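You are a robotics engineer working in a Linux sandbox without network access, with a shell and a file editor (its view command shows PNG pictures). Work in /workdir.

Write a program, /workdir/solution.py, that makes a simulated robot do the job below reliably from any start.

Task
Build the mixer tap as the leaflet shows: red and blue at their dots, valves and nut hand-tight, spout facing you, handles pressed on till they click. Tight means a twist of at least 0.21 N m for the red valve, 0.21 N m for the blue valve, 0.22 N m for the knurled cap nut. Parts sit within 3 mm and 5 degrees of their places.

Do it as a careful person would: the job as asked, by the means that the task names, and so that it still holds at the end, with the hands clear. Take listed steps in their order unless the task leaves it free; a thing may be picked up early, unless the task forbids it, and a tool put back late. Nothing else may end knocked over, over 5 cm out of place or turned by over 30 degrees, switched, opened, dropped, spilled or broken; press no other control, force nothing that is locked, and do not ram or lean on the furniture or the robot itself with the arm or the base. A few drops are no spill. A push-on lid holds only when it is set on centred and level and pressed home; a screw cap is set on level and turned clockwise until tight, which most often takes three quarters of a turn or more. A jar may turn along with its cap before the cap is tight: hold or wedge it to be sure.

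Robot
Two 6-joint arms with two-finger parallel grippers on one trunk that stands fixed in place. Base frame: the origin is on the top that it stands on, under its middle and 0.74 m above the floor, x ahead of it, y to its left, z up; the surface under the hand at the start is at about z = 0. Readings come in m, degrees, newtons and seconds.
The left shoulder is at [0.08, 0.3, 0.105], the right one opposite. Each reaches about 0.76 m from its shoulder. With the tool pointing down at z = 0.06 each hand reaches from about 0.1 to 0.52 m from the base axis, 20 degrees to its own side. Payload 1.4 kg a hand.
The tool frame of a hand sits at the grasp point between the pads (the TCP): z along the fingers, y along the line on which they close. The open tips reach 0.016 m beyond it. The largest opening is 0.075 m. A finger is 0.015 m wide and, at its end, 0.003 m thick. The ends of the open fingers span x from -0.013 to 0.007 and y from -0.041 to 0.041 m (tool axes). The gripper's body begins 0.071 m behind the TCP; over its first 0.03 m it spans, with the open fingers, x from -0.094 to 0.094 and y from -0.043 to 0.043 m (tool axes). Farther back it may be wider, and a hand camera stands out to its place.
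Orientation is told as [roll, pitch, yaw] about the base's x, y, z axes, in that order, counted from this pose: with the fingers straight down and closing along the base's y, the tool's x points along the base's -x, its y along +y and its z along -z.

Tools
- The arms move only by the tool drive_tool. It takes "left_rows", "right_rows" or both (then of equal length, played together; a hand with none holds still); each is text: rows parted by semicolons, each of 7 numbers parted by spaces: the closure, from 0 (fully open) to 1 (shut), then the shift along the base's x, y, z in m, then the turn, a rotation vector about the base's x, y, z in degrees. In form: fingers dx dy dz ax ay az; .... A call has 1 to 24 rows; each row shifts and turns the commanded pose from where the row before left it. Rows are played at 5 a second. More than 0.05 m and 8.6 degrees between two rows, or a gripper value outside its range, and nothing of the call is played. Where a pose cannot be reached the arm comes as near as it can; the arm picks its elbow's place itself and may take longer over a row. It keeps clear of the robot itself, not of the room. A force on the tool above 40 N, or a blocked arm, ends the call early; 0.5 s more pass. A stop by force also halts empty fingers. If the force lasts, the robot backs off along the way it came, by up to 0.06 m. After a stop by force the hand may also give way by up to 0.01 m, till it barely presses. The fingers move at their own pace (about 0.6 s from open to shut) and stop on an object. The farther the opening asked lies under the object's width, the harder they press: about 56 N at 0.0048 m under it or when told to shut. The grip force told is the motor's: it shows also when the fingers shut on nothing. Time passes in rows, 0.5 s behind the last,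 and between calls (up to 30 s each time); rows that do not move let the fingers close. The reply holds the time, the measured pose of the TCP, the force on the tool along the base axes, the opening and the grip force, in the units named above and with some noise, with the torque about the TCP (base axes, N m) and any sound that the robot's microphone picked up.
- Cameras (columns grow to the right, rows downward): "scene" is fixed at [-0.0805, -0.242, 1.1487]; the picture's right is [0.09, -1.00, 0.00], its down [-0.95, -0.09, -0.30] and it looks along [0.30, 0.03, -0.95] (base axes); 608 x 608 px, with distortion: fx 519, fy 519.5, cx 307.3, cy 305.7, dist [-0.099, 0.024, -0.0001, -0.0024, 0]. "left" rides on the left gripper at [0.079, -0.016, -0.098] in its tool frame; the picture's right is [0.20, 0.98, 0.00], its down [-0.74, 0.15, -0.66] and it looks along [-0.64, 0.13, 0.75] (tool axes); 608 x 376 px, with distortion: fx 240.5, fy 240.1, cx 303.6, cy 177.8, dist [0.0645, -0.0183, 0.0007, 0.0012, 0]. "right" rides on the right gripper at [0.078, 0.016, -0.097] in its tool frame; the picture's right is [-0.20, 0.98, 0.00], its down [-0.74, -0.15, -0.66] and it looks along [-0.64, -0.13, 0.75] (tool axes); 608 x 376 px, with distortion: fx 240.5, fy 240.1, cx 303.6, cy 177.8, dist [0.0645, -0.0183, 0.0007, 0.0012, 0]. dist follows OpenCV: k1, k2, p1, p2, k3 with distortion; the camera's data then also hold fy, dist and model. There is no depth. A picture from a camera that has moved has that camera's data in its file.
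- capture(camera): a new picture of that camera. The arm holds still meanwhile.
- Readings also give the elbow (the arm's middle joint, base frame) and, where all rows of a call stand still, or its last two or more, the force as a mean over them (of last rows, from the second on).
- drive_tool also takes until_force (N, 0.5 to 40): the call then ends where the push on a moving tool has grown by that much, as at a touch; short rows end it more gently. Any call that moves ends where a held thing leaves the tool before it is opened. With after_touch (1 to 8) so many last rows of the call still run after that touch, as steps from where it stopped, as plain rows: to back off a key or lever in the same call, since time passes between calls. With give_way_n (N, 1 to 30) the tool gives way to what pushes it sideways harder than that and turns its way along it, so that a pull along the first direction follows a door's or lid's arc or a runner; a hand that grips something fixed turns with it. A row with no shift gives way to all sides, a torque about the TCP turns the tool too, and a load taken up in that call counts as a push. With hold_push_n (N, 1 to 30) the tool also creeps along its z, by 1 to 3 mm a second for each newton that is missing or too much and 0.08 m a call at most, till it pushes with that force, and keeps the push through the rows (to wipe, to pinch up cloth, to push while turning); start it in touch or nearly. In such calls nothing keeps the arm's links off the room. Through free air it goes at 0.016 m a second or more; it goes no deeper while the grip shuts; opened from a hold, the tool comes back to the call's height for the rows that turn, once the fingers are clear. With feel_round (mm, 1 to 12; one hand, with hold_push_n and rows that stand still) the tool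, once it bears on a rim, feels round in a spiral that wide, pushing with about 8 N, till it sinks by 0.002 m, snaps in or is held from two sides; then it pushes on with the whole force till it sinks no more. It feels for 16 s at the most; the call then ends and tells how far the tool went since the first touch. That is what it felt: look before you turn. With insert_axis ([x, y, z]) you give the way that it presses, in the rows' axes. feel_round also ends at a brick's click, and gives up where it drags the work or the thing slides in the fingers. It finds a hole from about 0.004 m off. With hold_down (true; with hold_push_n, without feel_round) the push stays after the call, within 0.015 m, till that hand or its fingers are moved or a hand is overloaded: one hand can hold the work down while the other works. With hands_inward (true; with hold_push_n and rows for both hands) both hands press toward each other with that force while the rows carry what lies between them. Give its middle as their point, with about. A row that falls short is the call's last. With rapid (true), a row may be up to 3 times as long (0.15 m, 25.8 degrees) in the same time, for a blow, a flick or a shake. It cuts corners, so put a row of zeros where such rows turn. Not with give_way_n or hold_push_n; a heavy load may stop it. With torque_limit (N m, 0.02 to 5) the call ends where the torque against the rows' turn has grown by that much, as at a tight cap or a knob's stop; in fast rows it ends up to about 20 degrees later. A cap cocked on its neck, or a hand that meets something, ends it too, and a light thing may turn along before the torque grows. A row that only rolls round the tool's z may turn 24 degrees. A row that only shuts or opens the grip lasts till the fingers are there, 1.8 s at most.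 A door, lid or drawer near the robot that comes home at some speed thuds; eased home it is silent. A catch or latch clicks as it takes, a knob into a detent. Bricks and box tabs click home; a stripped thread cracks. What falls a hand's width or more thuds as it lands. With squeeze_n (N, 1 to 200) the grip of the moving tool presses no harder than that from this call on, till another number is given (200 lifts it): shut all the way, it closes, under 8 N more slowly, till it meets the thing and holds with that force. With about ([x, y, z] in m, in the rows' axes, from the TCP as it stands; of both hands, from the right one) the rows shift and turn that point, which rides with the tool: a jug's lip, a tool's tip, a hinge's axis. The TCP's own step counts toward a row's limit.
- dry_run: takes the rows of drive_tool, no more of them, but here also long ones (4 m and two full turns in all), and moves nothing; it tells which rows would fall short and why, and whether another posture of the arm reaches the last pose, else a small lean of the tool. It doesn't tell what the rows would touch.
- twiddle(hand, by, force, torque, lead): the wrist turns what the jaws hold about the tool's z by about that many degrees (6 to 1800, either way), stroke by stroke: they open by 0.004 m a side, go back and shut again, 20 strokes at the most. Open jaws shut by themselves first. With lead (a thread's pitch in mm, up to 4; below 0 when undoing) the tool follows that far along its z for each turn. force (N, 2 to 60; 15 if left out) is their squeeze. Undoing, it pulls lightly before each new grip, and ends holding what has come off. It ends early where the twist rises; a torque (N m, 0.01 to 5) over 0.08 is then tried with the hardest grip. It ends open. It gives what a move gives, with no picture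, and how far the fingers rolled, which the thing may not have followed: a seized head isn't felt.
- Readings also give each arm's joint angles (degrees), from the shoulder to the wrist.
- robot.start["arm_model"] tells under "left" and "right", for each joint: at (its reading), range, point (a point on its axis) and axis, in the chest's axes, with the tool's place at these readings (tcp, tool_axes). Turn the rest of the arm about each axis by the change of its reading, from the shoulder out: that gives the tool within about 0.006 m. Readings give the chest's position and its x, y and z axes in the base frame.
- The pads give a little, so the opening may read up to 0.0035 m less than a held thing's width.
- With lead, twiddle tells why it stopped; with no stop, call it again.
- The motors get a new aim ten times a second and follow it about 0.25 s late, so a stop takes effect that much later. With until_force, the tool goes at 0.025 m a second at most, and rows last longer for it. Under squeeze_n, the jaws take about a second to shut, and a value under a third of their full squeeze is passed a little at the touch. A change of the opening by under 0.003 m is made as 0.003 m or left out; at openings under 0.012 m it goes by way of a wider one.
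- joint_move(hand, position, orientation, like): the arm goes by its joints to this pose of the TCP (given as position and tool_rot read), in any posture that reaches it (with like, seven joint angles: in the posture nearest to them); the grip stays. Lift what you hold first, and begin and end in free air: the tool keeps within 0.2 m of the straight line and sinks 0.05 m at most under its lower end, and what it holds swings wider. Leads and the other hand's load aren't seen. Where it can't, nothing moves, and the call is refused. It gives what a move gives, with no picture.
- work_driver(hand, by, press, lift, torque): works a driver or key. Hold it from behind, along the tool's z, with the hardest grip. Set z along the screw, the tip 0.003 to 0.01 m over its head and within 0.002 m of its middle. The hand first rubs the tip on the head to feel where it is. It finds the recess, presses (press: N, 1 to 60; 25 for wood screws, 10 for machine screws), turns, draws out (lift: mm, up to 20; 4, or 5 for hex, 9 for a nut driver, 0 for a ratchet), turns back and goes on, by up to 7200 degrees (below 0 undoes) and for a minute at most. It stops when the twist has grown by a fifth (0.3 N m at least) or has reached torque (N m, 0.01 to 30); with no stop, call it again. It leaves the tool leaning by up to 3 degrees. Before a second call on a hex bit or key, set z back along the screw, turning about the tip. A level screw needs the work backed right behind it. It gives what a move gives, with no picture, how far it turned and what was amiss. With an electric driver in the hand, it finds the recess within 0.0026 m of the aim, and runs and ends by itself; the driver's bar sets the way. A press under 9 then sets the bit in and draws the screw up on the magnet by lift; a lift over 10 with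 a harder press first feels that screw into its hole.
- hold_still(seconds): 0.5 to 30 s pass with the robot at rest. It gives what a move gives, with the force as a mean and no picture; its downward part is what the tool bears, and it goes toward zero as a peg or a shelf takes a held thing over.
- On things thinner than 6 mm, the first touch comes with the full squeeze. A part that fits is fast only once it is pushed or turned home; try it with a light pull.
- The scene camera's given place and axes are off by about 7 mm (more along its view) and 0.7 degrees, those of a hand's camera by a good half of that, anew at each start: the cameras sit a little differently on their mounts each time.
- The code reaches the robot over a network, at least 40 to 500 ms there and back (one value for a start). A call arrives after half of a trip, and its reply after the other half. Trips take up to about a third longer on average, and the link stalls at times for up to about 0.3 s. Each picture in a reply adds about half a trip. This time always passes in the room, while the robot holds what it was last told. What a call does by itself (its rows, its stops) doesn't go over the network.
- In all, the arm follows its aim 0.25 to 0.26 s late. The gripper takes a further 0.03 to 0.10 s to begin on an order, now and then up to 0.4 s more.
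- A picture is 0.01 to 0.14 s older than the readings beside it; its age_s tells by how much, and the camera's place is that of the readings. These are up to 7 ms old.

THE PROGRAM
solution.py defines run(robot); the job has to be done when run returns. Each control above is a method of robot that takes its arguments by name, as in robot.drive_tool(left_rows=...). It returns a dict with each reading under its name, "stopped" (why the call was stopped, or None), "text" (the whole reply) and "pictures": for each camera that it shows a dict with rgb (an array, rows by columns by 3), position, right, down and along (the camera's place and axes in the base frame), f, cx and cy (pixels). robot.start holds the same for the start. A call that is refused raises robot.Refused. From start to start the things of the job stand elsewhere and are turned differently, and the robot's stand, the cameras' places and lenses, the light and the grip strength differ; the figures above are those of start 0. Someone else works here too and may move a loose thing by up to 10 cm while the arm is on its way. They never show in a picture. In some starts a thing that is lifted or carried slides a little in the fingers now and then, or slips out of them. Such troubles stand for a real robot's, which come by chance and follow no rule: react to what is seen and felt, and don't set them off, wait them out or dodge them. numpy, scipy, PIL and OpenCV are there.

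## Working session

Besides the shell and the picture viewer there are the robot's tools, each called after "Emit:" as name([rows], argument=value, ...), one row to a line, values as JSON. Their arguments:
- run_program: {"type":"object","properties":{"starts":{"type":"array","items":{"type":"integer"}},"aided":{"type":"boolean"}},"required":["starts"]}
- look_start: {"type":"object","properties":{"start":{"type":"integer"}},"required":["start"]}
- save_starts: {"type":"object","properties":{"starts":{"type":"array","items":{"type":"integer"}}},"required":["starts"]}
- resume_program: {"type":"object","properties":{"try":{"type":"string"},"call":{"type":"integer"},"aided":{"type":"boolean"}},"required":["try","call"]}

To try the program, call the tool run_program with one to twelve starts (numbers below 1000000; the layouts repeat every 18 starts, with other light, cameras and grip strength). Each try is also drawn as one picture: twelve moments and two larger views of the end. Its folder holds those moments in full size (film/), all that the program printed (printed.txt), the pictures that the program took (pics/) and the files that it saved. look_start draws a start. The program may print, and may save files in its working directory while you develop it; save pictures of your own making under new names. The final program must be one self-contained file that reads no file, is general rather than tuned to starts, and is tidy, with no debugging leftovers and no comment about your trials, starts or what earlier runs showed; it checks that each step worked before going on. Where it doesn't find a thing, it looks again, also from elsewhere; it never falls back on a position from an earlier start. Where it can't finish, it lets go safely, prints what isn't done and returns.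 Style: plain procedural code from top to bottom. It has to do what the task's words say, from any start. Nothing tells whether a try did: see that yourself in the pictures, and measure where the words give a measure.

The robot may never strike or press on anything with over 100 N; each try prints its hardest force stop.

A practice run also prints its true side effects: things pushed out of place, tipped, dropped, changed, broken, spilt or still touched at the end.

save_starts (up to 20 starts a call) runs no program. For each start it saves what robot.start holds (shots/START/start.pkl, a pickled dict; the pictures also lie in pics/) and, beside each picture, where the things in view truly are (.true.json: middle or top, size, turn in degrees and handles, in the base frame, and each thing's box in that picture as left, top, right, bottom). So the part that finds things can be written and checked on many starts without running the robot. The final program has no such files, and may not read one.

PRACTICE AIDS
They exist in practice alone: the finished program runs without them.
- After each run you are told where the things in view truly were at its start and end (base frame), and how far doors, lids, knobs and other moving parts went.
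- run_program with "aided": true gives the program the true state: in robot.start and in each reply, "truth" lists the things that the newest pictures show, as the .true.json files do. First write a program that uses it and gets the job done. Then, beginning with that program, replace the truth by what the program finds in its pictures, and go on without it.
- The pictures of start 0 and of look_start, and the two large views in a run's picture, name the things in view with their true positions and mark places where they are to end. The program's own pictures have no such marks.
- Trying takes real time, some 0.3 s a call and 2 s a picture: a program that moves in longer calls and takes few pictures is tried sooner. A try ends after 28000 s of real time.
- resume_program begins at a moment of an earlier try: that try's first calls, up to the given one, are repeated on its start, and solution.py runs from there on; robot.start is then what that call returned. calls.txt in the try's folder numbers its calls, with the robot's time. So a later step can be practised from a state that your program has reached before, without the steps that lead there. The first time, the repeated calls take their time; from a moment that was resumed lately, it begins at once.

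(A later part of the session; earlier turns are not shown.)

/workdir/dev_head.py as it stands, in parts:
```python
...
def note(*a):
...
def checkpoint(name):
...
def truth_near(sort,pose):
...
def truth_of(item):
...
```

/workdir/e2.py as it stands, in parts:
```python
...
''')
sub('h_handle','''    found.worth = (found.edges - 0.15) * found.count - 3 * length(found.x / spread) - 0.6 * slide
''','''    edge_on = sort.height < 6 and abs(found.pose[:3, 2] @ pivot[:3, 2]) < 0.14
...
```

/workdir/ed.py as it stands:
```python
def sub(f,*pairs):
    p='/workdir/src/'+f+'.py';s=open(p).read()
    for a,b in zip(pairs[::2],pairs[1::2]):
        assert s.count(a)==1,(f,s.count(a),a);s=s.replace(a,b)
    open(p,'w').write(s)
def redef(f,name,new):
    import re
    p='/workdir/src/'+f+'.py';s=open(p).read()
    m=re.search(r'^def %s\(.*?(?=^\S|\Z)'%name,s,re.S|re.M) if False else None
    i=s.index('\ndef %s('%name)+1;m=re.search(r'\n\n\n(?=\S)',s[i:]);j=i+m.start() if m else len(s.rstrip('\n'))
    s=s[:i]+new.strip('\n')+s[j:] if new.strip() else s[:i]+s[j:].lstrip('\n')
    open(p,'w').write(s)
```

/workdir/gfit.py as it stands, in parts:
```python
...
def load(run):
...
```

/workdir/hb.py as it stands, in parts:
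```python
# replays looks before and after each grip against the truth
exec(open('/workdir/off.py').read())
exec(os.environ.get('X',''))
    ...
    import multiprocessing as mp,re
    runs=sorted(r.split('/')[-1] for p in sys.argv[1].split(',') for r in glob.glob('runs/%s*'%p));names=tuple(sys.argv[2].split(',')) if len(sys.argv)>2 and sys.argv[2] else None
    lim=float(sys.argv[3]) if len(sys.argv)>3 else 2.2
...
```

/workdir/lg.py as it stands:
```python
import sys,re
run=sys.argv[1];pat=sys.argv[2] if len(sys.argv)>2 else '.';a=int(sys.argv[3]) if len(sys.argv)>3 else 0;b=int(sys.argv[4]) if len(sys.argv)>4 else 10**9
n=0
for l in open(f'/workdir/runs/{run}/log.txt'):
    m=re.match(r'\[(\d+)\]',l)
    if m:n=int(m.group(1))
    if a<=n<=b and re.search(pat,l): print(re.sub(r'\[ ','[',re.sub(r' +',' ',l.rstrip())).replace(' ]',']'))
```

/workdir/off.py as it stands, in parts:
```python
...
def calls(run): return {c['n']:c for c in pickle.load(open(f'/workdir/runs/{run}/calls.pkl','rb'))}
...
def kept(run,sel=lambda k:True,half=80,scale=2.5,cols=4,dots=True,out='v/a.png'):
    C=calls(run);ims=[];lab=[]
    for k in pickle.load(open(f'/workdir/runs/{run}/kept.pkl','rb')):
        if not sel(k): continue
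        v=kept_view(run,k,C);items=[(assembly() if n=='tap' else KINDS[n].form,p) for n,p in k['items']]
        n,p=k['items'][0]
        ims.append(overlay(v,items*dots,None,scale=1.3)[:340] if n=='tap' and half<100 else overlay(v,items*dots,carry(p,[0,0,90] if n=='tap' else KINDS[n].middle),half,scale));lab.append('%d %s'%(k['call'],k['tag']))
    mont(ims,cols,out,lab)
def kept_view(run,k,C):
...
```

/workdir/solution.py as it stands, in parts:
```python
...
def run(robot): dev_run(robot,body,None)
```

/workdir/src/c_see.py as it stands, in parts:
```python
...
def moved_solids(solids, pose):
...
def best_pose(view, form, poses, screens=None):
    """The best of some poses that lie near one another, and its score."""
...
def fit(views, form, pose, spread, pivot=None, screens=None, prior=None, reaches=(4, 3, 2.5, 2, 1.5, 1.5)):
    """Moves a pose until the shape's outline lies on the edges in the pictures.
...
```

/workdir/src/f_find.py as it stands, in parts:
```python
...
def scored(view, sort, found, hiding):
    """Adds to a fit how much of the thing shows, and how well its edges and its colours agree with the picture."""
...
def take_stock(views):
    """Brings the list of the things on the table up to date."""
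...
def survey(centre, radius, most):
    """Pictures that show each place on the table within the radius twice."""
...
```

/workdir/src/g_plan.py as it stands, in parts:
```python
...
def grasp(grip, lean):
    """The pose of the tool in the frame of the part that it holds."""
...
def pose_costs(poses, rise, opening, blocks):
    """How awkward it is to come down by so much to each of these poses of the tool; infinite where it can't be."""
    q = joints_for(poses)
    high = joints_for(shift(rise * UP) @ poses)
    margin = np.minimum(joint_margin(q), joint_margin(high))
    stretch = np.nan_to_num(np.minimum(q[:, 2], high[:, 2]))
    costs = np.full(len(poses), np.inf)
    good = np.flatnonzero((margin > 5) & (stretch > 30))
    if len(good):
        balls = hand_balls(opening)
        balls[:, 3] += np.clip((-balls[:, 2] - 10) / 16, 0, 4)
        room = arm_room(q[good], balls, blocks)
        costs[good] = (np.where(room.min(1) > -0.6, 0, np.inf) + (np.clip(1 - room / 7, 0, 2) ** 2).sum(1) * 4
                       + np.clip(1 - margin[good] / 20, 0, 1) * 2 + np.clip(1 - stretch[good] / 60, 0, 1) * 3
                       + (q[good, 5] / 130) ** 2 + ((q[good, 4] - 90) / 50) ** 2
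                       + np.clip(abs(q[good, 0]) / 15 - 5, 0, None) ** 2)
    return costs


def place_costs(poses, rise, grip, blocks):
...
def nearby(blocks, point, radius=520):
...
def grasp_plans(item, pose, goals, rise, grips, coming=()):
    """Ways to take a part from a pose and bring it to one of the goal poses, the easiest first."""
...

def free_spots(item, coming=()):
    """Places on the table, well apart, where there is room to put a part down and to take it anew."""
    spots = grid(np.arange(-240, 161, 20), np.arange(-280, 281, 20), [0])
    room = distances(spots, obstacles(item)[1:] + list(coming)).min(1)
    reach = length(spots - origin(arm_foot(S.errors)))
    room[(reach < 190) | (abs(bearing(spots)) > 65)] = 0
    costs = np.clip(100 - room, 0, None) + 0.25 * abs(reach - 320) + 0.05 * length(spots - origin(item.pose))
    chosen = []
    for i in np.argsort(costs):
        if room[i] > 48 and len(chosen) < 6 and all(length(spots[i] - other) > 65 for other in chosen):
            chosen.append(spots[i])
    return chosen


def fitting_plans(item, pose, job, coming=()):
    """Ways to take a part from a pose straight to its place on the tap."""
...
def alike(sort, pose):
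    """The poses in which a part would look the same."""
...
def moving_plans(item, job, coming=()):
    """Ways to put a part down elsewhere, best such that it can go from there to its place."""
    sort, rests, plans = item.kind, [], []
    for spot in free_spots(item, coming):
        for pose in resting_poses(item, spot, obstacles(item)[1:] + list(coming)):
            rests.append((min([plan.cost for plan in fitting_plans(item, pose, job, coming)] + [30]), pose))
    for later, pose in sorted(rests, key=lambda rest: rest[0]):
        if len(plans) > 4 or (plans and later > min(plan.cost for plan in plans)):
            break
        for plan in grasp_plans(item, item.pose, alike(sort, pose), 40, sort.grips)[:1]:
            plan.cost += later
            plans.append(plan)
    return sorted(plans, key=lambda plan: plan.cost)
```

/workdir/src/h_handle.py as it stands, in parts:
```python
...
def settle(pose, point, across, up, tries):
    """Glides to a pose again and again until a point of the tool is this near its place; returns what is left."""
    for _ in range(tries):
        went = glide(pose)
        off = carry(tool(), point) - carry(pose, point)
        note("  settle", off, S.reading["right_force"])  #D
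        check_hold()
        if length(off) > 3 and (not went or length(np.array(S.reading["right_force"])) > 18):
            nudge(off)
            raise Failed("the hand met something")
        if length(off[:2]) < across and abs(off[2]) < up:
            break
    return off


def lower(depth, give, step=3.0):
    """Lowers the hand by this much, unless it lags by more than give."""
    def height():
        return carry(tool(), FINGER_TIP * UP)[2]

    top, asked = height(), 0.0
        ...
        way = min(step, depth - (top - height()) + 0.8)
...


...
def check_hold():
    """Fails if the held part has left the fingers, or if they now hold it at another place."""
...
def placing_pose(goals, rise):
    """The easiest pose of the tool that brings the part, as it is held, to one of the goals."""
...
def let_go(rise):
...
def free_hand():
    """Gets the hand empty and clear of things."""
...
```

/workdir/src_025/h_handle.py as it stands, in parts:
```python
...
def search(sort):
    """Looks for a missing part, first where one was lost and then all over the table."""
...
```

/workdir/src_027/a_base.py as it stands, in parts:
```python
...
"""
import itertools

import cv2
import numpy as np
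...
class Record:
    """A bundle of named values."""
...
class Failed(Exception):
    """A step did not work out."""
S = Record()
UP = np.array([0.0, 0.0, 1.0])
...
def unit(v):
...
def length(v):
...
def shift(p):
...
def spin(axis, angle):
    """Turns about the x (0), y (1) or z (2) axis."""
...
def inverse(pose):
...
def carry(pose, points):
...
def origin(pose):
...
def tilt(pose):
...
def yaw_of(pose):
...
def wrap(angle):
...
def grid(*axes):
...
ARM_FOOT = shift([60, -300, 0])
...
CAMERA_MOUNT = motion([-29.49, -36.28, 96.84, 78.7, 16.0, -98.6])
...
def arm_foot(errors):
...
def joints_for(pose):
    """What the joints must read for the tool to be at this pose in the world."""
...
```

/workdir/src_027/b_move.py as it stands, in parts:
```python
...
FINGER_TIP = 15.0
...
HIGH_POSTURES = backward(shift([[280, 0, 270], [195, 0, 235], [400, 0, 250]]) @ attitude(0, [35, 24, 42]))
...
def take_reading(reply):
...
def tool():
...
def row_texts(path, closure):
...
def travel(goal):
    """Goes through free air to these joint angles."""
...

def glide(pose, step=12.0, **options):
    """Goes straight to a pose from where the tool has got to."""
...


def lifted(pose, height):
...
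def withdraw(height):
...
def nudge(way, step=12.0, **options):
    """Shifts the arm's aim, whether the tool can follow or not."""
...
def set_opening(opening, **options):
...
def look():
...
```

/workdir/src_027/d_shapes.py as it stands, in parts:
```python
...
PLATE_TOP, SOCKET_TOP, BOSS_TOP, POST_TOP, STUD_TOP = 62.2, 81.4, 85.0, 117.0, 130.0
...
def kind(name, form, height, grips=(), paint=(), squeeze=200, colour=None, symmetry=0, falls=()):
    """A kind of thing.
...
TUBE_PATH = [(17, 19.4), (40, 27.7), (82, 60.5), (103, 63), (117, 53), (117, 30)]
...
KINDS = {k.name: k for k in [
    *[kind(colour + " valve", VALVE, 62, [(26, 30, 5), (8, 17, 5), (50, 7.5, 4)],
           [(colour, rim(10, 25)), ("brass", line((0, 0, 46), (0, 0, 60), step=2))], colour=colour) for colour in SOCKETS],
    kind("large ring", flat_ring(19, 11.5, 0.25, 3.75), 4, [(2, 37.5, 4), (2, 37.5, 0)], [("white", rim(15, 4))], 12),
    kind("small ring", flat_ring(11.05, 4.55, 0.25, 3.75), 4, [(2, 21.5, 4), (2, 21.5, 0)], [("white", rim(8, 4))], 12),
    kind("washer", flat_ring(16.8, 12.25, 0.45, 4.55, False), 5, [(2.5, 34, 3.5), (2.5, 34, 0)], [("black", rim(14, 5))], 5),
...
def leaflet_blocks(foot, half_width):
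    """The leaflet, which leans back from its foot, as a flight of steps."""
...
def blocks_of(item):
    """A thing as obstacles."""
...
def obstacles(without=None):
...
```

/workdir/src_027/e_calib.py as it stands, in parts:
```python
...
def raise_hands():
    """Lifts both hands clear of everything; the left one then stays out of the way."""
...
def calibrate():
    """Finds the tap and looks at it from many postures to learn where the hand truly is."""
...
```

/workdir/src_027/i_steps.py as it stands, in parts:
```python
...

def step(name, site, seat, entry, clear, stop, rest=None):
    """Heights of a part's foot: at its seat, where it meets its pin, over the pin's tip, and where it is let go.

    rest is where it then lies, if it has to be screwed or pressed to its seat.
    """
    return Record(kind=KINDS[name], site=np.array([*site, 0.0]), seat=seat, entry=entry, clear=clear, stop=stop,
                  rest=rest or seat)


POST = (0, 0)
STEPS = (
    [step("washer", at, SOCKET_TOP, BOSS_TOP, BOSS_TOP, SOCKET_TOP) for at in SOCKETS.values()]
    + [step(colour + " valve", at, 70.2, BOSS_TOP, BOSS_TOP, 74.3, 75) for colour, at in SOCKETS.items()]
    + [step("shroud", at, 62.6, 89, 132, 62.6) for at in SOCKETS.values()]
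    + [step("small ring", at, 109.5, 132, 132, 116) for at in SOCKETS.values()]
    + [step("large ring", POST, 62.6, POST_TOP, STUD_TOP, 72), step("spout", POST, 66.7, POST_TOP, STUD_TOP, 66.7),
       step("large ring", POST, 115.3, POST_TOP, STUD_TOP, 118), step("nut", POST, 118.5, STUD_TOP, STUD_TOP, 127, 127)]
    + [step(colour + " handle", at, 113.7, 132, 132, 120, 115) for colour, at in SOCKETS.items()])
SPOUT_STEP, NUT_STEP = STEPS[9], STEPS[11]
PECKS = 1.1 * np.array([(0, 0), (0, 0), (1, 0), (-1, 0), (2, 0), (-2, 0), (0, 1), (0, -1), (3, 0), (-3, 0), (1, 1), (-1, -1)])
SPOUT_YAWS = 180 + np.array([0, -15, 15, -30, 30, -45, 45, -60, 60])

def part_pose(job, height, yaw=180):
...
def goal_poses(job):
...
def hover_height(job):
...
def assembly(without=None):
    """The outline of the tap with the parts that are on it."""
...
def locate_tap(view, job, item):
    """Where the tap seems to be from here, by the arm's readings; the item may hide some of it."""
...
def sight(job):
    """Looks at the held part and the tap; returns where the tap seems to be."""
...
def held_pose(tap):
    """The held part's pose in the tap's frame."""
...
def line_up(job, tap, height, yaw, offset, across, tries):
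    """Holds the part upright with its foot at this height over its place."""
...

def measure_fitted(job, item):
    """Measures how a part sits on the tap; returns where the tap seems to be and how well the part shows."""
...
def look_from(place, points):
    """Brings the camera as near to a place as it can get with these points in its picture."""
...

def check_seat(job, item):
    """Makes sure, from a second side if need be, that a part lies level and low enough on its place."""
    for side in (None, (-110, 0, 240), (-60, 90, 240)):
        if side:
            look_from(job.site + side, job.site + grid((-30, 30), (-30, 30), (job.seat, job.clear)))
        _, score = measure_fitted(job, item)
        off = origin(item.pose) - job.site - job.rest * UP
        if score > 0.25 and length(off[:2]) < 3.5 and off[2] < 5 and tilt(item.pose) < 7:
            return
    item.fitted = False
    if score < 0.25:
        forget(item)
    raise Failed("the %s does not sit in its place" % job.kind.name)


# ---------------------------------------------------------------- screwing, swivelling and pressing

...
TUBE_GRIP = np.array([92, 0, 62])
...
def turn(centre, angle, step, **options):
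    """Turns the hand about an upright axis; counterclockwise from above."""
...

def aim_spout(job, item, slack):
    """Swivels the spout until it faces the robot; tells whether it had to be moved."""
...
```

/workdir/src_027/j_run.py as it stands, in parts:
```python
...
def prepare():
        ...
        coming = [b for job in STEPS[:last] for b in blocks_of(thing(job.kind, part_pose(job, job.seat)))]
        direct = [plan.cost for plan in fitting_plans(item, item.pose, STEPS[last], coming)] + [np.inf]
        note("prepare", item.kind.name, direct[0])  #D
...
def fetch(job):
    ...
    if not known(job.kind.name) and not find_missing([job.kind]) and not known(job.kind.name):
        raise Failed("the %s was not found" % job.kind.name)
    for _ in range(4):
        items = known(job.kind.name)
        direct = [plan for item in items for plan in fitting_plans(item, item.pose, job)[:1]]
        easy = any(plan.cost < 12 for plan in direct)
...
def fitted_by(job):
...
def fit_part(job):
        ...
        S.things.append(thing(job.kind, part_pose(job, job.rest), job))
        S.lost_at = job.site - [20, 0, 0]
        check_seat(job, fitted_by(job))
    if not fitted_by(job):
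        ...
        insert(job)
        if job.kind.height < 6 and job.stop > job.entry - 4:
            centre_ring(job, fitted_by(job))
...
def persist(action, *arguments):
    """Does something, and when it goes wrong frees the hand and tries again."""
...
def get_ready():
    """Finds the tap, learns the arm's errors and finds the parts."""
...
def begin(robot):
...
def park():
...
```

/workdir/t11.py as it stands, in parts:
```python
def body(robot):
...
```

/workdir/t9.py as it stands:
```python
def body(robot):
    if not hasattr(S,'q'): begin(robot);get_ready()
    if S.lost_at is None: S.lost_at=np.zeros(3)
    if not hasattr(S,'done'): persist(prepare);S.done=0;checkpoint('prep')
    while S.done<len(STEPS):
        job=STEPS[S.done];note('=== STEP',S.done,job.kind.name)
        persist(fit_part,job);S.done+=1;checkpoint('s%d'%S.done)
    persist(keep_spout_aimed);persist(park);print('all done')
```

```bash
cd /workdir && cat > e3.py <<'E'
from ed import *
sub('a_base','import itertools\n','import itertools\nimport re\n')
# --- dry runs
sub('b_move','''def glide(pose''','''def reachable(poses):
    """Asks the robot whether the arm can take these poses, one after the other, without meeting its body."""
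    q = joints_for(np.array(poses))
    highs = [np.r_[end[0], HIGH_POSTURES[0][1:]] for end in (S.q, q[0])]
    path = np.r_[np.linspace(S.q, highs[0], 4), np.linspace(*highs, 7)[1:], np.linspace(highs[1], q[0], 5)[1:], q[1:]]
    try:
        text = S.robot.dry_run(right_rows=";".join(row_texts(path, 0.3)))["text"]
    except S.robot.Refused:
        return True
    short = re.search(r"fall short: row ([\\d, ]+)", text)
    note("dry run", text[:150]) if short else 0  #D
    return not short or int(re.findall(r"\\d+", short[1])[-1]) < len(path) - len(q)


def glide(pose''')
sub('g_plan','''def free_spots(''','''def easiest(plans):
    """The first of the plans, as a list of one or none, whose grasp keeps the arm off the robot's body."""
    for plan in plans[:40]:
        inward = unit((origin(arm_foot(S.errors)) - origin(plan.pick)) * [1, 1, 0])
        if reachable([lifted(plan.pick, 45), plan.pick, shift(7 * inward - 4 * UP) @ plan.pick]):
            return [plan]
    return []


def free_spots(''',
'''grasp_plans(item, item.pose, alike(sort, pose), 40, sort.grips)[:1]''','''easiest(grasp_plans(item, item.pose, alike(sort, pose), 40, sort.grips))''',
'''np.clip(abs(q[good, 0]) / 15 - 5, 0, None) ** 2)''','''np.clip(abs(q[good, 0]) / 15 - 5, 0, None) ** 2 + np.clip(q[good, 2] / 10 - 14, 0, None))''')
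sub('j_run','''for plan in fitting_plans(item, item.pose, STEPS[last], coming)] + [np.inf]''','''for plan in easiest(fitting_plans(item, item.pose, STEPS[last], coming))] + [np.inf]''',
'''for plan in fitting_plans(item, item.pose, job)[:1]]''','''for plan in easiest(fitting_plans(item, item.pose, job))]''')
# --- lower tells its lag
sub('h_handle','''"""Lowers the hand by this much, unless it lags by more than give."""''','''"""Lowers the hand by this much, unless it lags by more than give; returns how far it lags."""''',
'''S.reading["right_force"])  #D
        check_hold()


def forget''','''S.reading["right_force"])  #D
        check_hold()
    return asked - (top - height())


def forget''')
# --- steps
sub('i_steps','''def step(name, site, seat, entry, clear, stop, rest=None):''','''def step(name, site, seat, entry, clear, stop, rest=None, pinch=False):''',
'''    rest is where it then lies, if it has to be screwed or pressed to its seat.
''','''    rest is where it then lies, if it has to be screwed or pressed to its seat.
    A ring that has only a low edge to guide it is centred by a pinch.
''',
'''rest=rest or seat)''','''rest=rest or seat, pinch=pinch)''',
'''BOSS_TOP, BOSS_TOP, SOCKET_TOP) for''','''BOSS_TOP, BOSS_TOP, SOCKET_TOP, pinch=True) for''',
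'''62.6, 89, 132, 62.6)''','''62.6, 87, 132, 62.6)''',
'''       step("large ring", POST, 115.3, POST_TOP, STUD_TOP, 118), step("nut"''','''       step("large ring", POST, 115.3, STUD_TOP, STUD_TOP, 118, pinch=True),
       step("nut"''',
'''PECKS = 1.1 * np.array([(0, 0), (0, 0), (1, 0), (-1, 0), (2, 0), (-2, 0), (0, 1), (0, -1), (3, 0), (-3, 0), (1, 1), (-1, -1)])
''','')
redef('i_steps','insert','''def best_aim(ray, stops):
    """How far aside to aim a part that has stopped at these points, counted from the mouth of its place.

    What the camera tells of a held part is least sure along its ray.
    """
    noise = np.random.default_rng(0).normal(size=(2000, 4))
    errors = 0.8 * noise[:, :3] + 2.2 * noise[:, 3:] * ray

    def chances(aims):
        return np.exp(-0.5 * (length((aims[:, None] - errors)[..., :2]) / 1.1) ** 2)

    if not stops:
        return np.zeros(3)
    odds = np.prod(1 - 0.8 * chances(np.array(stops)), axis=0)
    odds *= 0.05 + np.exp(-0.5 * ((np.mean(stops, axis=0)[2] + 1 - errors[:, 2]) / 1.6) ** 2)
    aims = grid(*[np.arange(-5, 5.1, 0.5)] * 2, [0])
    return aims[np.argmax(chances(aims) @ odds)]


def insert(job):
    """Lowers the held part onto its pin or into its hole, and tries a little aside where it meets the edge."""
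    place = placing_pose(goal_poses(job), hover_height(job))
    yaw = yaw_of(place @ S.hold)
    travel(joints_for(lifted(place, hover_height(job))))
    tap = sight(job)
    line_up(job, tap, job.clear + 6, yaw, np.zeros(3), 1.5, 2)
    mouth = job.site + job.entry * UP
    ray = unit(origin(tool() @ S.hold) - origin(tool() @ CAMERA_MOUNT))
    inside, thin, stops = max(job.entry - 6, job.stop + 1.5), job.kind.height < 6, []
    while len(stops) < 12:
        offset = best_aim(ray, stops)
        if job.clear > job.entry:
            line_up(job, tap, job.entry + 5, yaw, offset, 1.5, 2)
        tap = sight(job)
        line_up(job, tap, job.entry + 3, yaw, offset, 0.6, 4)
        note("peck", offset[0], offset[1], origin(held_pose(tap)) - mouth)  #D
        lag = lower(held_pose(tap)[2, 3] - max(inside - 2.5, job.stop - 1.5), 5)
        stops.append(origin(held_pose(tap)) - mouth)
        note("pecked", stops[-1], "inside", inside - job.entry)  #D
        if held_pose(tap)[2, 3] < inside:
            if lag < 4 or not thin:
                lag += lower(held_pose(tap)[2, 3] - job.stop - 5, 7 - max(lag, 0), 8)
                lag += lower(held_pose(tap)[2, 3] - job.stop + 3 * (not thin), 5 if thin else 6)
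            tap = sight(job)
            note("inserted", origin(held_pose(tap)) - job.site, tilt(held_pose(tap)), "lag", lag)  #D
            if held_pose(tap)[2, 3] < max(job.entry - 4, job.stop + 4):
                if thin and lag > 3:
                    nudge((lag - 1) * UP)
                S.held.fitted = job
                let_go(max(job.clear + FINGER_TIP + 10 - tool()[2, 3], 20))
                return
        nudge((max(job.entry + 4 - held_pose(tap)[2, 3], 4) + max(lag, 5)) * UP)
    raise Failed("the %s did not go into its place" % job.kind.name)
''')
redef('i_steps','measure_fitted','''def likely_seats(job, yaw):
    """Groups of poses in which a part may lie on its place: level at any height or, if it is a ring, askew."""
    seats = [part_pose(job, z, yaw) for z in np.arange(job.seat - 3, job.clear + 3, 1.0)]
    if job.pinch:
        seats += [part_pose(job, job.seat + rise, heading) @ shift([off, 0, 0]) @ spin(1, slope)
                  for heading in range(0, 360, 30) for off, slope, rise in ((3, 6, 2), (4.5, 12, 1.5), (5, 18, 1), (7, 25, 0))]
    turns = spin(2, np.arange(-14, 14.1, 1.5) if job.kind.symmetry else [0])
    return [((shift(grid(*[(-1, 0, 1)] * 2, [0])) @ seat)[:, None] @ turns).reshape(-1, 4, 4) for seat in seats]


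def measure_fitted(job, item):
    """Measures how a part sits on the tap; returns where the tap seems to be and how well the part shows."""
    view, sort = look(), job.kind
    tap = locate_tap(view, job, item)
    hiding = moved_solids(assembly(item).solids, tap)
    poses = [best_pose(view, sort.form, tap @ seats, hiding) for seats in likely_seats(job, yaw_of(item.pose))]
    pose = max(poses, key=lambda best: best[1] - 0.08 * (tilt(inverse(tap) @ best[0]) > 1))[0]
    lean = 1 if sort.symmetry == 1 else 4
    found = fit([view], sort.form, pose, [lean, lean, 3, 0.7, 0.7, 1.5], None, hiding, None, (2, 1.5, 1.5))
    item.pose = inverse(tap) @ scored(view, sort, found, hiding).pose
    note("fitted", sort.name, found.score, found.match, found.share, origin(item.pose) - job.site - job.seat * UP, "tilt", tilt(item.pose), "yaw", yaw_of(item.pose))  #D
    keep(view, "fitted", [(sort.name, found.pose)])  #D
    truth_of(item)  #D
    return tap, found.score
''')
sub('j_run','''if job.kind.height < 6 and job.stop > job.entry - 4:''','''if job.pinch:''')
E
python e3.py && cat > fb.py <<'E'
# replays measure_fitted
exec(open('/workdir/off.py').read())
import multiprocessing as mp,re
def replay(run,names):
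    global LOG,look,keep
    keep=lambda *a:0;C=calls(run);out=[]
    for k in pickle.load(open(f'runs/{run}/kept.pkl','rb')):
        if k['tag']!='fitted' or not k['items'][0][0].endswith(names): continue
        LOG=io.StringIO();v=kept_view(run,k,C);S.robot=Record(truth=k['truth'],count=k['call']);look=lambda:v;sort=KINDS[k['items'][0][0]]
        item=min((i for i in S.things if i.kind is sort and i.fitted),key=lambda i:length(origin(i.pose)-origin(k['items'][0][1])))
        job=min((j for j in STEPS if j.kind is sort),key=lambda j:length(j.site+j.seat*UP-origin(item.pose)))
        tap,score=measure_fitted(job,item);est,t=truth_near(sort,item.pose);off=origin(item.pose)-job.site-job.rest*UP
        out.append((score,'%s %d %s score %.2f off %s tilt %.1f true %s'%(run[-2:],k['call'],sort.name,score,off.round(1),tilt(item.pose),t and (t[1].round(),t[3])),tilt(item.pose),length(off[:2])))
    return out
runs=sorted(r.split('/')[-1] for p in sys.argv[1].split(',') for r in glob.glob('runs/%s*'%p))
with mp.Pool(2) as p: R=sum(p.starmap(replay,[(r,tuple(sys.argv[2].split(','))) for r in runs]),[])
print(len(R))
for r in R:
    if r[0]<0.6 or r[2]>3.5 or r[3]>1.8: print(r[1])
E
export OMP_NUM_THREADS=1; time python fb.py 027,025 'washer,large ring'
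```

```text
61
22 573 large ring score 0.58 off [ 1.1  0.2 -1. ] tilt 0.6 true (array([ 0.,  0., 65.]), 0)
22 651 large ring score 0.56 off [-0.7 -0.1  0. ] tilt 1.3 true (array([  0.,   0., 117.]), 2)
23 128 washer score 0.84 off [-2.2 -0.2  2.3] tilt 7.4 true (array([ -3., -76.,  86.]), 10)
28 588 large ring score 0.49 off [0.3 0.1 0.3] tilt 0.6 true (array([ 0.,  0., 65.]), 0)
28 704 large ring score 0.36 off [ 1.   0.7 -0.9] tilt 2.1 true (array([  0.,   0., 117.]), 2)
29 776 large ring score 0.57 off [-0.   0.2  0.4] tilt 0.9 true (array([ 0.,  0., 65.]), 0)
29 849 large ring score 0.54 off [ 0.2  0.5 -0.7] tilt 1.5 true (array([  0.,   0., 117.]), 2)
32 651 large ring score 0.70 off [0.9 0.1 0.5] tilt 4.3 true (array([ 0.,  0., 65.]), 0)
33 571 large ring score 0.48 off [ 0.  -0.1  0.2] tilt 0.4 true (array([ 0.,  0., 65.]), 0)
33 645 large ring score 0.32 off [-0.4 -0.4  0.8] tilt 1.4 true (array([  0.,   0., 117.]), 2)
34 869 large ring score 0.63 off [ 1.1  1.  -0.3] tilt 4.1 true (array([ 0.,  0., 65.]), 0)
38 541 large ring score 0.59 off [ 0.7  0.3 -0.1] tilt 3.1 true (array([ 0.,  0., 65.]), 0)
39 159 washer score 0.67 off [-4.4  1.   0.7] tilt 17.7 true (array([ -5., -76.,  85.]), 18)
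39 563 large ring score 0.58 off [ 1.2  1.1 -0.3] tilt 3.9 true (array([ 0.,  0., 65.]), 0)
real	0m4.907s
user	0m8.245s
sys	0m0.241s
```

```bash
cd /workdir && cat > e4.py <<'E'
from ed import *
sub('i_steps','''    turns = spin(2, np.arange(-14, 14.1, 1.5) if job.kind.symmetry else [0])
    return''','''    if job.kind.symmetry == 1:
        seats += [part_pose(job, job.seat, yaw + swivel) for swivel in (-50, -25, 25, 50)]
    turns = spin(2, np.arange(-14, 14.1, 1.5) if job.kind.symmetry else [0])
    return''','''level at any height or, if it is a ring, askew."""''','''at any height, askew or swivelled."""''')
redef('i_steps','check_seat','''def check_seat(job, item):
    """Makes sure, from a second side if need be, that a part lies level and low enough on its place."""
    least, across, slope = (0.5, 2.4, 5) if job.kind.name == "washer" else (0.25, 3.5, 7)
    for side in (None, (-110, 0, 240), (-60, 90, 240)):
        if side:
            look_from(job.site + side, job.site + grid((-30, 30), (-30, 30), (job.seat, job.clear)))
        _, score = measure_fitted(job, item)
        off = origin(item.pose) - job.site - job.rest * UP
        if score > least and length(off[:2]) < across and off[2] < 5 and tilt(item.pose) < slope:
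            return
    item.fitted = None
    if score < 0.25:
        forget(item)
        S.lost_at = job.site - [20, 0, 0]
    raise Failed("the %s does not sit in its place" % job.kind.name)
''')
redef('i_steps','aim_spout','''def swivel(job, item, tap):
    """Takes the spout by its tube and turns it toward the robot."""
    goal = part_pose(job, job.seat)
    holds = np.array([shift(TUBE_GRIP) @ spin(2, heading) @ grasp((0, 15, 7), lean)
                      for heading in (0, 180) for lean in range(-30, 41, 10)])
    blocks = nearby(obstacles(item), job.site) + blocks_of(item)[:1]
    costs = sum(place_costs(pose @ holds, 30, (0, 30), blocks) for pose in (item.pose, goal))
    if not np.isfinite(costs.min()):
        raise Failed("there is no room to swivel the spout")
    hold = holds[costs.argmin()]
    set_opening(34)
    travel(joints_for(lifted(tap @ item.pose @ hold, 30)))
    settle(tap @ item.pose @ hold, np.zeros(3), 1.5, 1.5, 3)
    set_opening(0, squeeze_n=20)
    turn(carry(tap, job.site), wrap(180 - yaw_of(item.pose)), 1.5)
    settle(tap @ goal @ hold, np.zeros(3), 1, 5, 3)
    note("swivelled", S.opening, S.reading["right_force"])  #D
    item.pose = goal
    set_opening(34)
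    withdraw(35)


def aim_spout(job, item, slack):
    """Swivels the spout until it faces the robot; tells whether it had to be moved."""
    moved = False
    for tries in range(7):
        pose, aside = item.pose, S.chance.normal(0, 30, 3) * (tries > 0)
        look_from(carry(pose, [70, 0, 220]) + aside, carry(pose, [(x, 0, z) for x, z in TUBE_PATH] + [(-25, 0, 50)]))
        tap, score = measure_fitted(job, item)
        item.pose = part_pose(job, job.seat, yaw_of(item.pose)) if score > 0.35 else pose
        if score > 0.35:
            if abs(wrap(180 - yaw_of(item.pose))) < slack:
                return moved
            swivel(job, item, tap)
            moved = True
    raise Failed("the spout does not face the robot")
''')
sub('j_run','''        S.lost_at = job.site - [20, 0, 0]
''','','''        raise Failed("the %s was not found" % job.kind.name)''','''        S.lost_at = job.site
        raise Failed("the %s was not found" % job.kind.name)''')
E
python e4.py; export OMP_NUM_THREADS=1; sed -i 's/if r\[0\]<0.6 or r\[2\]>3.5 or r\[3\]>1.8/if r[0]<float(sys.argv[3]) or r[2]>3.5 or r[3]>2.2/; s/tilt %.1f true %s/tilt %.1f yaw %.1f true %s/; s/off.round(1),tilt(item.pose),t and (t\[1\].round(),t\[3\])/off.round(1),tilt(item.pose),yaw_of(item.pose),t and (t[1].round(),t[3],t[2])/' fb.py; python fb.py 027,025 spout 0.5; for s in 19 25 32 33 34 35 38 39; do python lg.py 027_start$s 'fitted spout' | awk '{printf "%s/%s ", $4, $NF}'; echo; done
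```

```text
58
28 626 spout score 0.49 off [ 0.  -0.7  0.1] tilt 1.4 yaw -178.9 true (array([-55.,  -1., 102.]), 2, -88.0)
19 1060 spout score 0.25 off [ 0.  -0.2 -0.9] tilt 0.0 yaw -132.6 true (array([-38., -39., 102.]), 2, -44.0)
19 1259 spout score 0.46 off [ 1.5 -0.3 -3.1] tilt 0.4 yaw 177.3 true (array([-54.,   2., 103.]), 0, -93.0)
32 916 spout score 0.48 off [ 0.3 -0.9  0.3] tilt 0.6 yaw -165.9 true (array([-52., -14., 103.]), 0, -75.0)
32 928 spout score 0.50 off [ 0.5 -1.1  2.4] tilt 0.2 yaw -179.7 true (array([-54.,  -1., 103.]), 0, -89.0)
33 802 spout score 0.46 off [ 1.2 -0.1 -1.8] tilt 0.5 yaw 176.8 true (array([-54.,   3., 103.]), 0, -94.0)
33 908 spout score 0.50 off [-0.2  0.7 -2.4] tilt 0.6 yaw -178.6 true (array([-54.,   0., 103.]), 0, -90.0)
0.25/-135.05 0.66/-135.06 0.56/179.66 0.55/176.27 0.54/179.8 0.55/179.64 0.51/179.26 
0.58/-175.44 0.63/-176.16 0.68/-179.58 0.62/-179.57 
0.53/-178.09 0.55/178.59 0.36/-167.99 0.51/-179.27 0.58/-179.92 0.63/-178.77 
0.53/178.47 0.66/179.35 0.48/176.2 0.54/179.85 0.53/179.53 0.5/178.84 
0.56/-176.48 0.6/-178.32 0.57/178.45 0.54/179.35 
0.53/-179.25 0.57/-179.61 0.58/176.96 0.62/179.59 0.62/179.49 0.59/179.28 
0.47/179.7 0.6/-179.13 0.56/177.55 0.53/177.47 0.56/177.98 0.6/179.17 
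0.56/-177.33 0.57/-179.16 0.56/178.58 0.51/178.05 
```

```bash
cd /workdir && cat > e5.py <<'E'
from ed import *
redef('j_run','persist','''def persist(action, *arguments):
    """Does something, and when it goes wrong frees the hand and tries again."""
    S.tried = []
    for tries in range(10):
        try:
            if tries:
                free_hand()
            return action(*arguments)
        except (Failed, ValueError) as problem:
            print("Trouble:", problem)
            note("TROUBLE", problem, traceback.format_exc() if isinstance(problem, ValueError) else "")  #D
    raise Failed("it went wrong too often")
''')
redef('j_run','get_ready','''def get_ready():
    """Finds the tap, learns the arm's errors and finds the parts."""
    views = calibrate() + survey(np.zeros(3), 1000, 14)
    checkpoint("cal")  #D
    take_stock(views)
    S.unknown = 0
    checkpoint("det")  #D
''')
redef('j_run','begin','''def begin(robot):
    S.robot, S.closure, S.held, S.lost_at, S.things, S.clutter = robot, 0.0, None, np.zeros(3), [], []
    S.unknown, S.leaflet, S.table_tone = 85, leaflet_blocks(shift([190, 0, 0]), 330), 0
    S.foot_guess, S.errors, S.chance = origin(ARM_FOOT), np.zeros(24), np.random.default_rng(0)
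    take_reading(robot.start)
''')
redef('j_run','park','''def park():
    """Leaves the hand empty, open and high over the table."""
    free_hand()
    set_opening(75)
    travel(HIGH_POSTURES[1] + [S.q[0], 0, 0, 0, 0, 0])


def run(robot):
    begin(robot)
    left = list(STEPS)
    try:
        raise_hands()
        persist(get_ready)
        persist(prepare)
        while left:
            persist(fit_part, left[0])
            left.pop(0)
        persist(keep_spout_aimed)
        print("The tap is built.")
    except Failed as problem:
        print("Not done, since %s: %s." % (problem, ", ".join(job.kind.name for job in left) or "aiming the spout"))
    try:
        persist(park)
    except Failed:
        print("The hand could not be brought clear.")
''')
E
python e5.py
sed -i 's/begin(robot);get_ready()/begin(robot);raise_hands();persist(get_ready)/' t9.py
cat > t12.py <<'E'
def body(robot):
    job=STEPS[1]
    try: check_seat(job,fitted_by(job))
    except Failed as e: note('TROUBLE',e)
    persist(fit_part,job)
    persist(fit_part,STEPS[3])
E
python mk.py t12.py runs/027_start39/cp_s2.pkl; grep -n "TROUBLE\|checkpoint s2" runs/027_start39/log.txt | head -3; sed -n 155,162p runs/027_start39/calls.txt | cut -c1-100
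```

```text
190:[159] checkpoint s2
155 230.7 s drive_tool
156 236.3 s drive_tool
157 237.3 s drive_tool
158 238.5 s drive_tool
159 238.5 s capture
160 239.7 s drive_tool
161 243.9 s drive_tool
162 244.0 s capture
```

Emit:
resume_program(try="027_start39", call=159, aided=true)

```text
start 39: the program ran to its end; ended at 449 s after 147 calls; force stops 0; side effects: none; picture: runs/029_start39/film.png
truly, at the start (base frame, m): black sealing washer middle [0.242, 0.116, 0.021], turned -91.0 degrees; valve shroud middle [0.316, -0.382, 0.023], turned 13.0 degrees; small white ring middle [0.377, 0.114, 0.02], turned -91.0 degrees; large white ring middle [0.442, 0.113, 0.02], turned -91.0 degrees; black sealing washer middle [0.241, 0.052, 0.021], turned -91.0 degrees; valve shroud middle [0.18, -0.416, 0.023], turned 66.0 degrees; small white ring middle [0.376, 0.05, 0.02], turned -91.0 degrees; large white ring middle [0.441, 0.049, 0.02], turned -91.0 degrees; swivel spout middle [0.448, -0.2, 0.045], turned -176.0 degrees; red valve middle [0.309, 0.115, 0.041], turned -91.0 degrees; red-capped handle middle [0.235, -0.188, 0.014], turned 89.0 degrees; blue valve middle [0.429, -0.025, 0.016], turned -161.0 degrees; blue-capped handle middle [0.452, -0.427, 0.014], turned 50.0 degrees; knurled cap nut middle [0.211, -0.35, 0.011], turned 90.0 degrees; clear juice cup middle [0.368, 0.285, 0.026], turned -90.0 degrees; crank middle [0.478, 0.329, 0.039], turned -90.0 degrees
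truly, at the end (base frame, m): black sealing washer middle [0.348, -0.074, 0.084], turned -94.0 degrees; valve shroud middle [0.316, -0.382, 0.023], turned 13.0 degrees; small white ring middle [0.377, 0.114, 0.02], turned -91.0 degrees; large white ring middle [0.442, 0.113, 0.02], turned -91.0 degrees; black sealing washer middle [0.348, -0.226, 0.084], turned -83.0 degrees; valve shroud middle [0.18, -0.416, 0.023], turned 66.0 degrees; large white ring middle [0.441, 0.049, 0.02], turned -91.0 degrees; swivel spout middle [0.448, -0.2, 0.045], turned -176.0 degrees; red-capped handle middle [0.235, -0.188, 0.014], turned 89.0 degrees; blue valve middle [0.348, -0.226, 0.101], turned -117.0 degrees; blue-capped handle middle [0.452, -0.427, 0.014], turned 50.0 degrees; knurled cap nut middle [0.211, -0.35, 0.011], turned 90.0 degrees; grey spout rest middle [0.447, -0.191, 0.023], turned -86.0 degrees; juicer stand middle [0.348, 0.475, 0.058], turned -90.0 degrees; clear juice cup middle [0.368, 0.285, 0.026], turned -90.0 degrees; brown auger middle [0.253, 0.29, 0.048], turned -90.0 degrees
calls 306 real 258 cpu 4
```

```bash
cd /workdir && python lg.py 029_start39 'TROUB|fitted|TRUE|take|peck|pinch|inserted|dry|gripped|hold' | cut -c1-170 | head -50
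```

```text
[160] fitted washer 0.66 0.84 1.0 [-4.61 1.04 0.95] tilt 17.81 yaw 180.0
[160] TRUE [-5. -76. 85.] est-true [-0.38 1.04 -0.27] tilt 18 yaw -93.0
[162] fitted washer 0.77 0.93 1.0 [-4.09 0.27 1.22] tilt 18.51 yaw -180.0
[162] TRUE [-5. -76. 85.] est-true [0.11 0.26 -0.01] tilt 18 yaw -93.0
[164] fitted washer 0.65 0.83 1.0 [-4.04 0.22 1.71] tilt 17.68 yaw 179.99
[164] TRUE [-5. -76. 85.] est-true [0.2 0.23 0.49] tilt 18 yaw -93.0
[164] TROUBLE the washer does not sit in its place
[165] take washer lean 10 cost 2.1 (2.5, 34, 3.5) 5.5 [16.56 -10.34 122.03 42.37 97.24 16.52]
[174] gripped 33.5 6.4 [0.98 0.24 11.21]
[176] hold washer 0.82 0.98 0 [0.02 -1.17 -0.02 -0.65 -0.13 1.11] 33.5
[178] hold washer 0.69 0.85 0 [0.06 0.43 -0.06 0.1 -0.01 -0.31] 33.5
[180] hold washer 0.71 0.88 0 [0.17 -1.32 -0.17 0.03 -0.06 -0.21] 33.5
[183] peck 0.0 0.0 [0.07 -0.59 3.2]
[187] pecked [1.34 -0.48 -4.88] inside -2.1
[188] hold washer 0.76 0.91 0 [-0.04 1.16 0.04 -0.11 0.12 0.16] 33.5
[188] inserted [1.51 -0.31 80.22] 0.91 lag 3.02
[191] pinch 1.06 [19.25 6.99 103.43 69.52 84.08 -78.71]
[197] pinched 33.5
[200] fitted washer 0.84 0.95 0.93 [-0.36 0.06 -0.08] tilt 1.18 yaw -170.03
[200] TRUE [0. -76. 84.] est-true [-0.35 0.11 -0.18] tilt 0 yaw -83.0
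[201] take blue valve lean -45 cost 6.89 (26, 30, 5) 5.5 [68.56 13.5 118.07 50.19 133.88 93.35]
[210] gripped 29.5 53.5 [0.21 -0.68 10.34]
[212] hold blue valve 0.61 0.82 0 [0.43 0.93 0.06 0.49 0.05 0.19] 29.5
[215] hold blue valve 0.72 0.93 0 [0.11 0.2 0.02 0. -0.17 2.36] 29.5
[217] hold blue valve 0.72 0.91 0 [-0.07 -0.21 -0.01 -0.1 -0.08 0.67] 29.5
[221] peck 0.0 0.0 [-0.56 0.19 3.11]
[226] pecked [0.67 0.1 -8.98] inside -6.0
[229] hold blue valve 0.69 0.88 0 [1.24 0.35 0.17 -0.52 0.04 -0.82] 29.6
[229] inserted [-0.26 -0.3 73.35] 1.27 lag 2.08
[232] fitted blue valve 0.68 0.86 1.0 [0.24 -0.19 3.84] tilt 0.25 yaw 79.82
[232] TRUE [0. -76. 105.] est-true [0.37 -0.18 0.04] tilt 0 yaw -101.0
```

```bash
cd /workdir && python mk.py t9.py && rm -rf src_030 && cp -r src src_030
```

```text
(no output)
```

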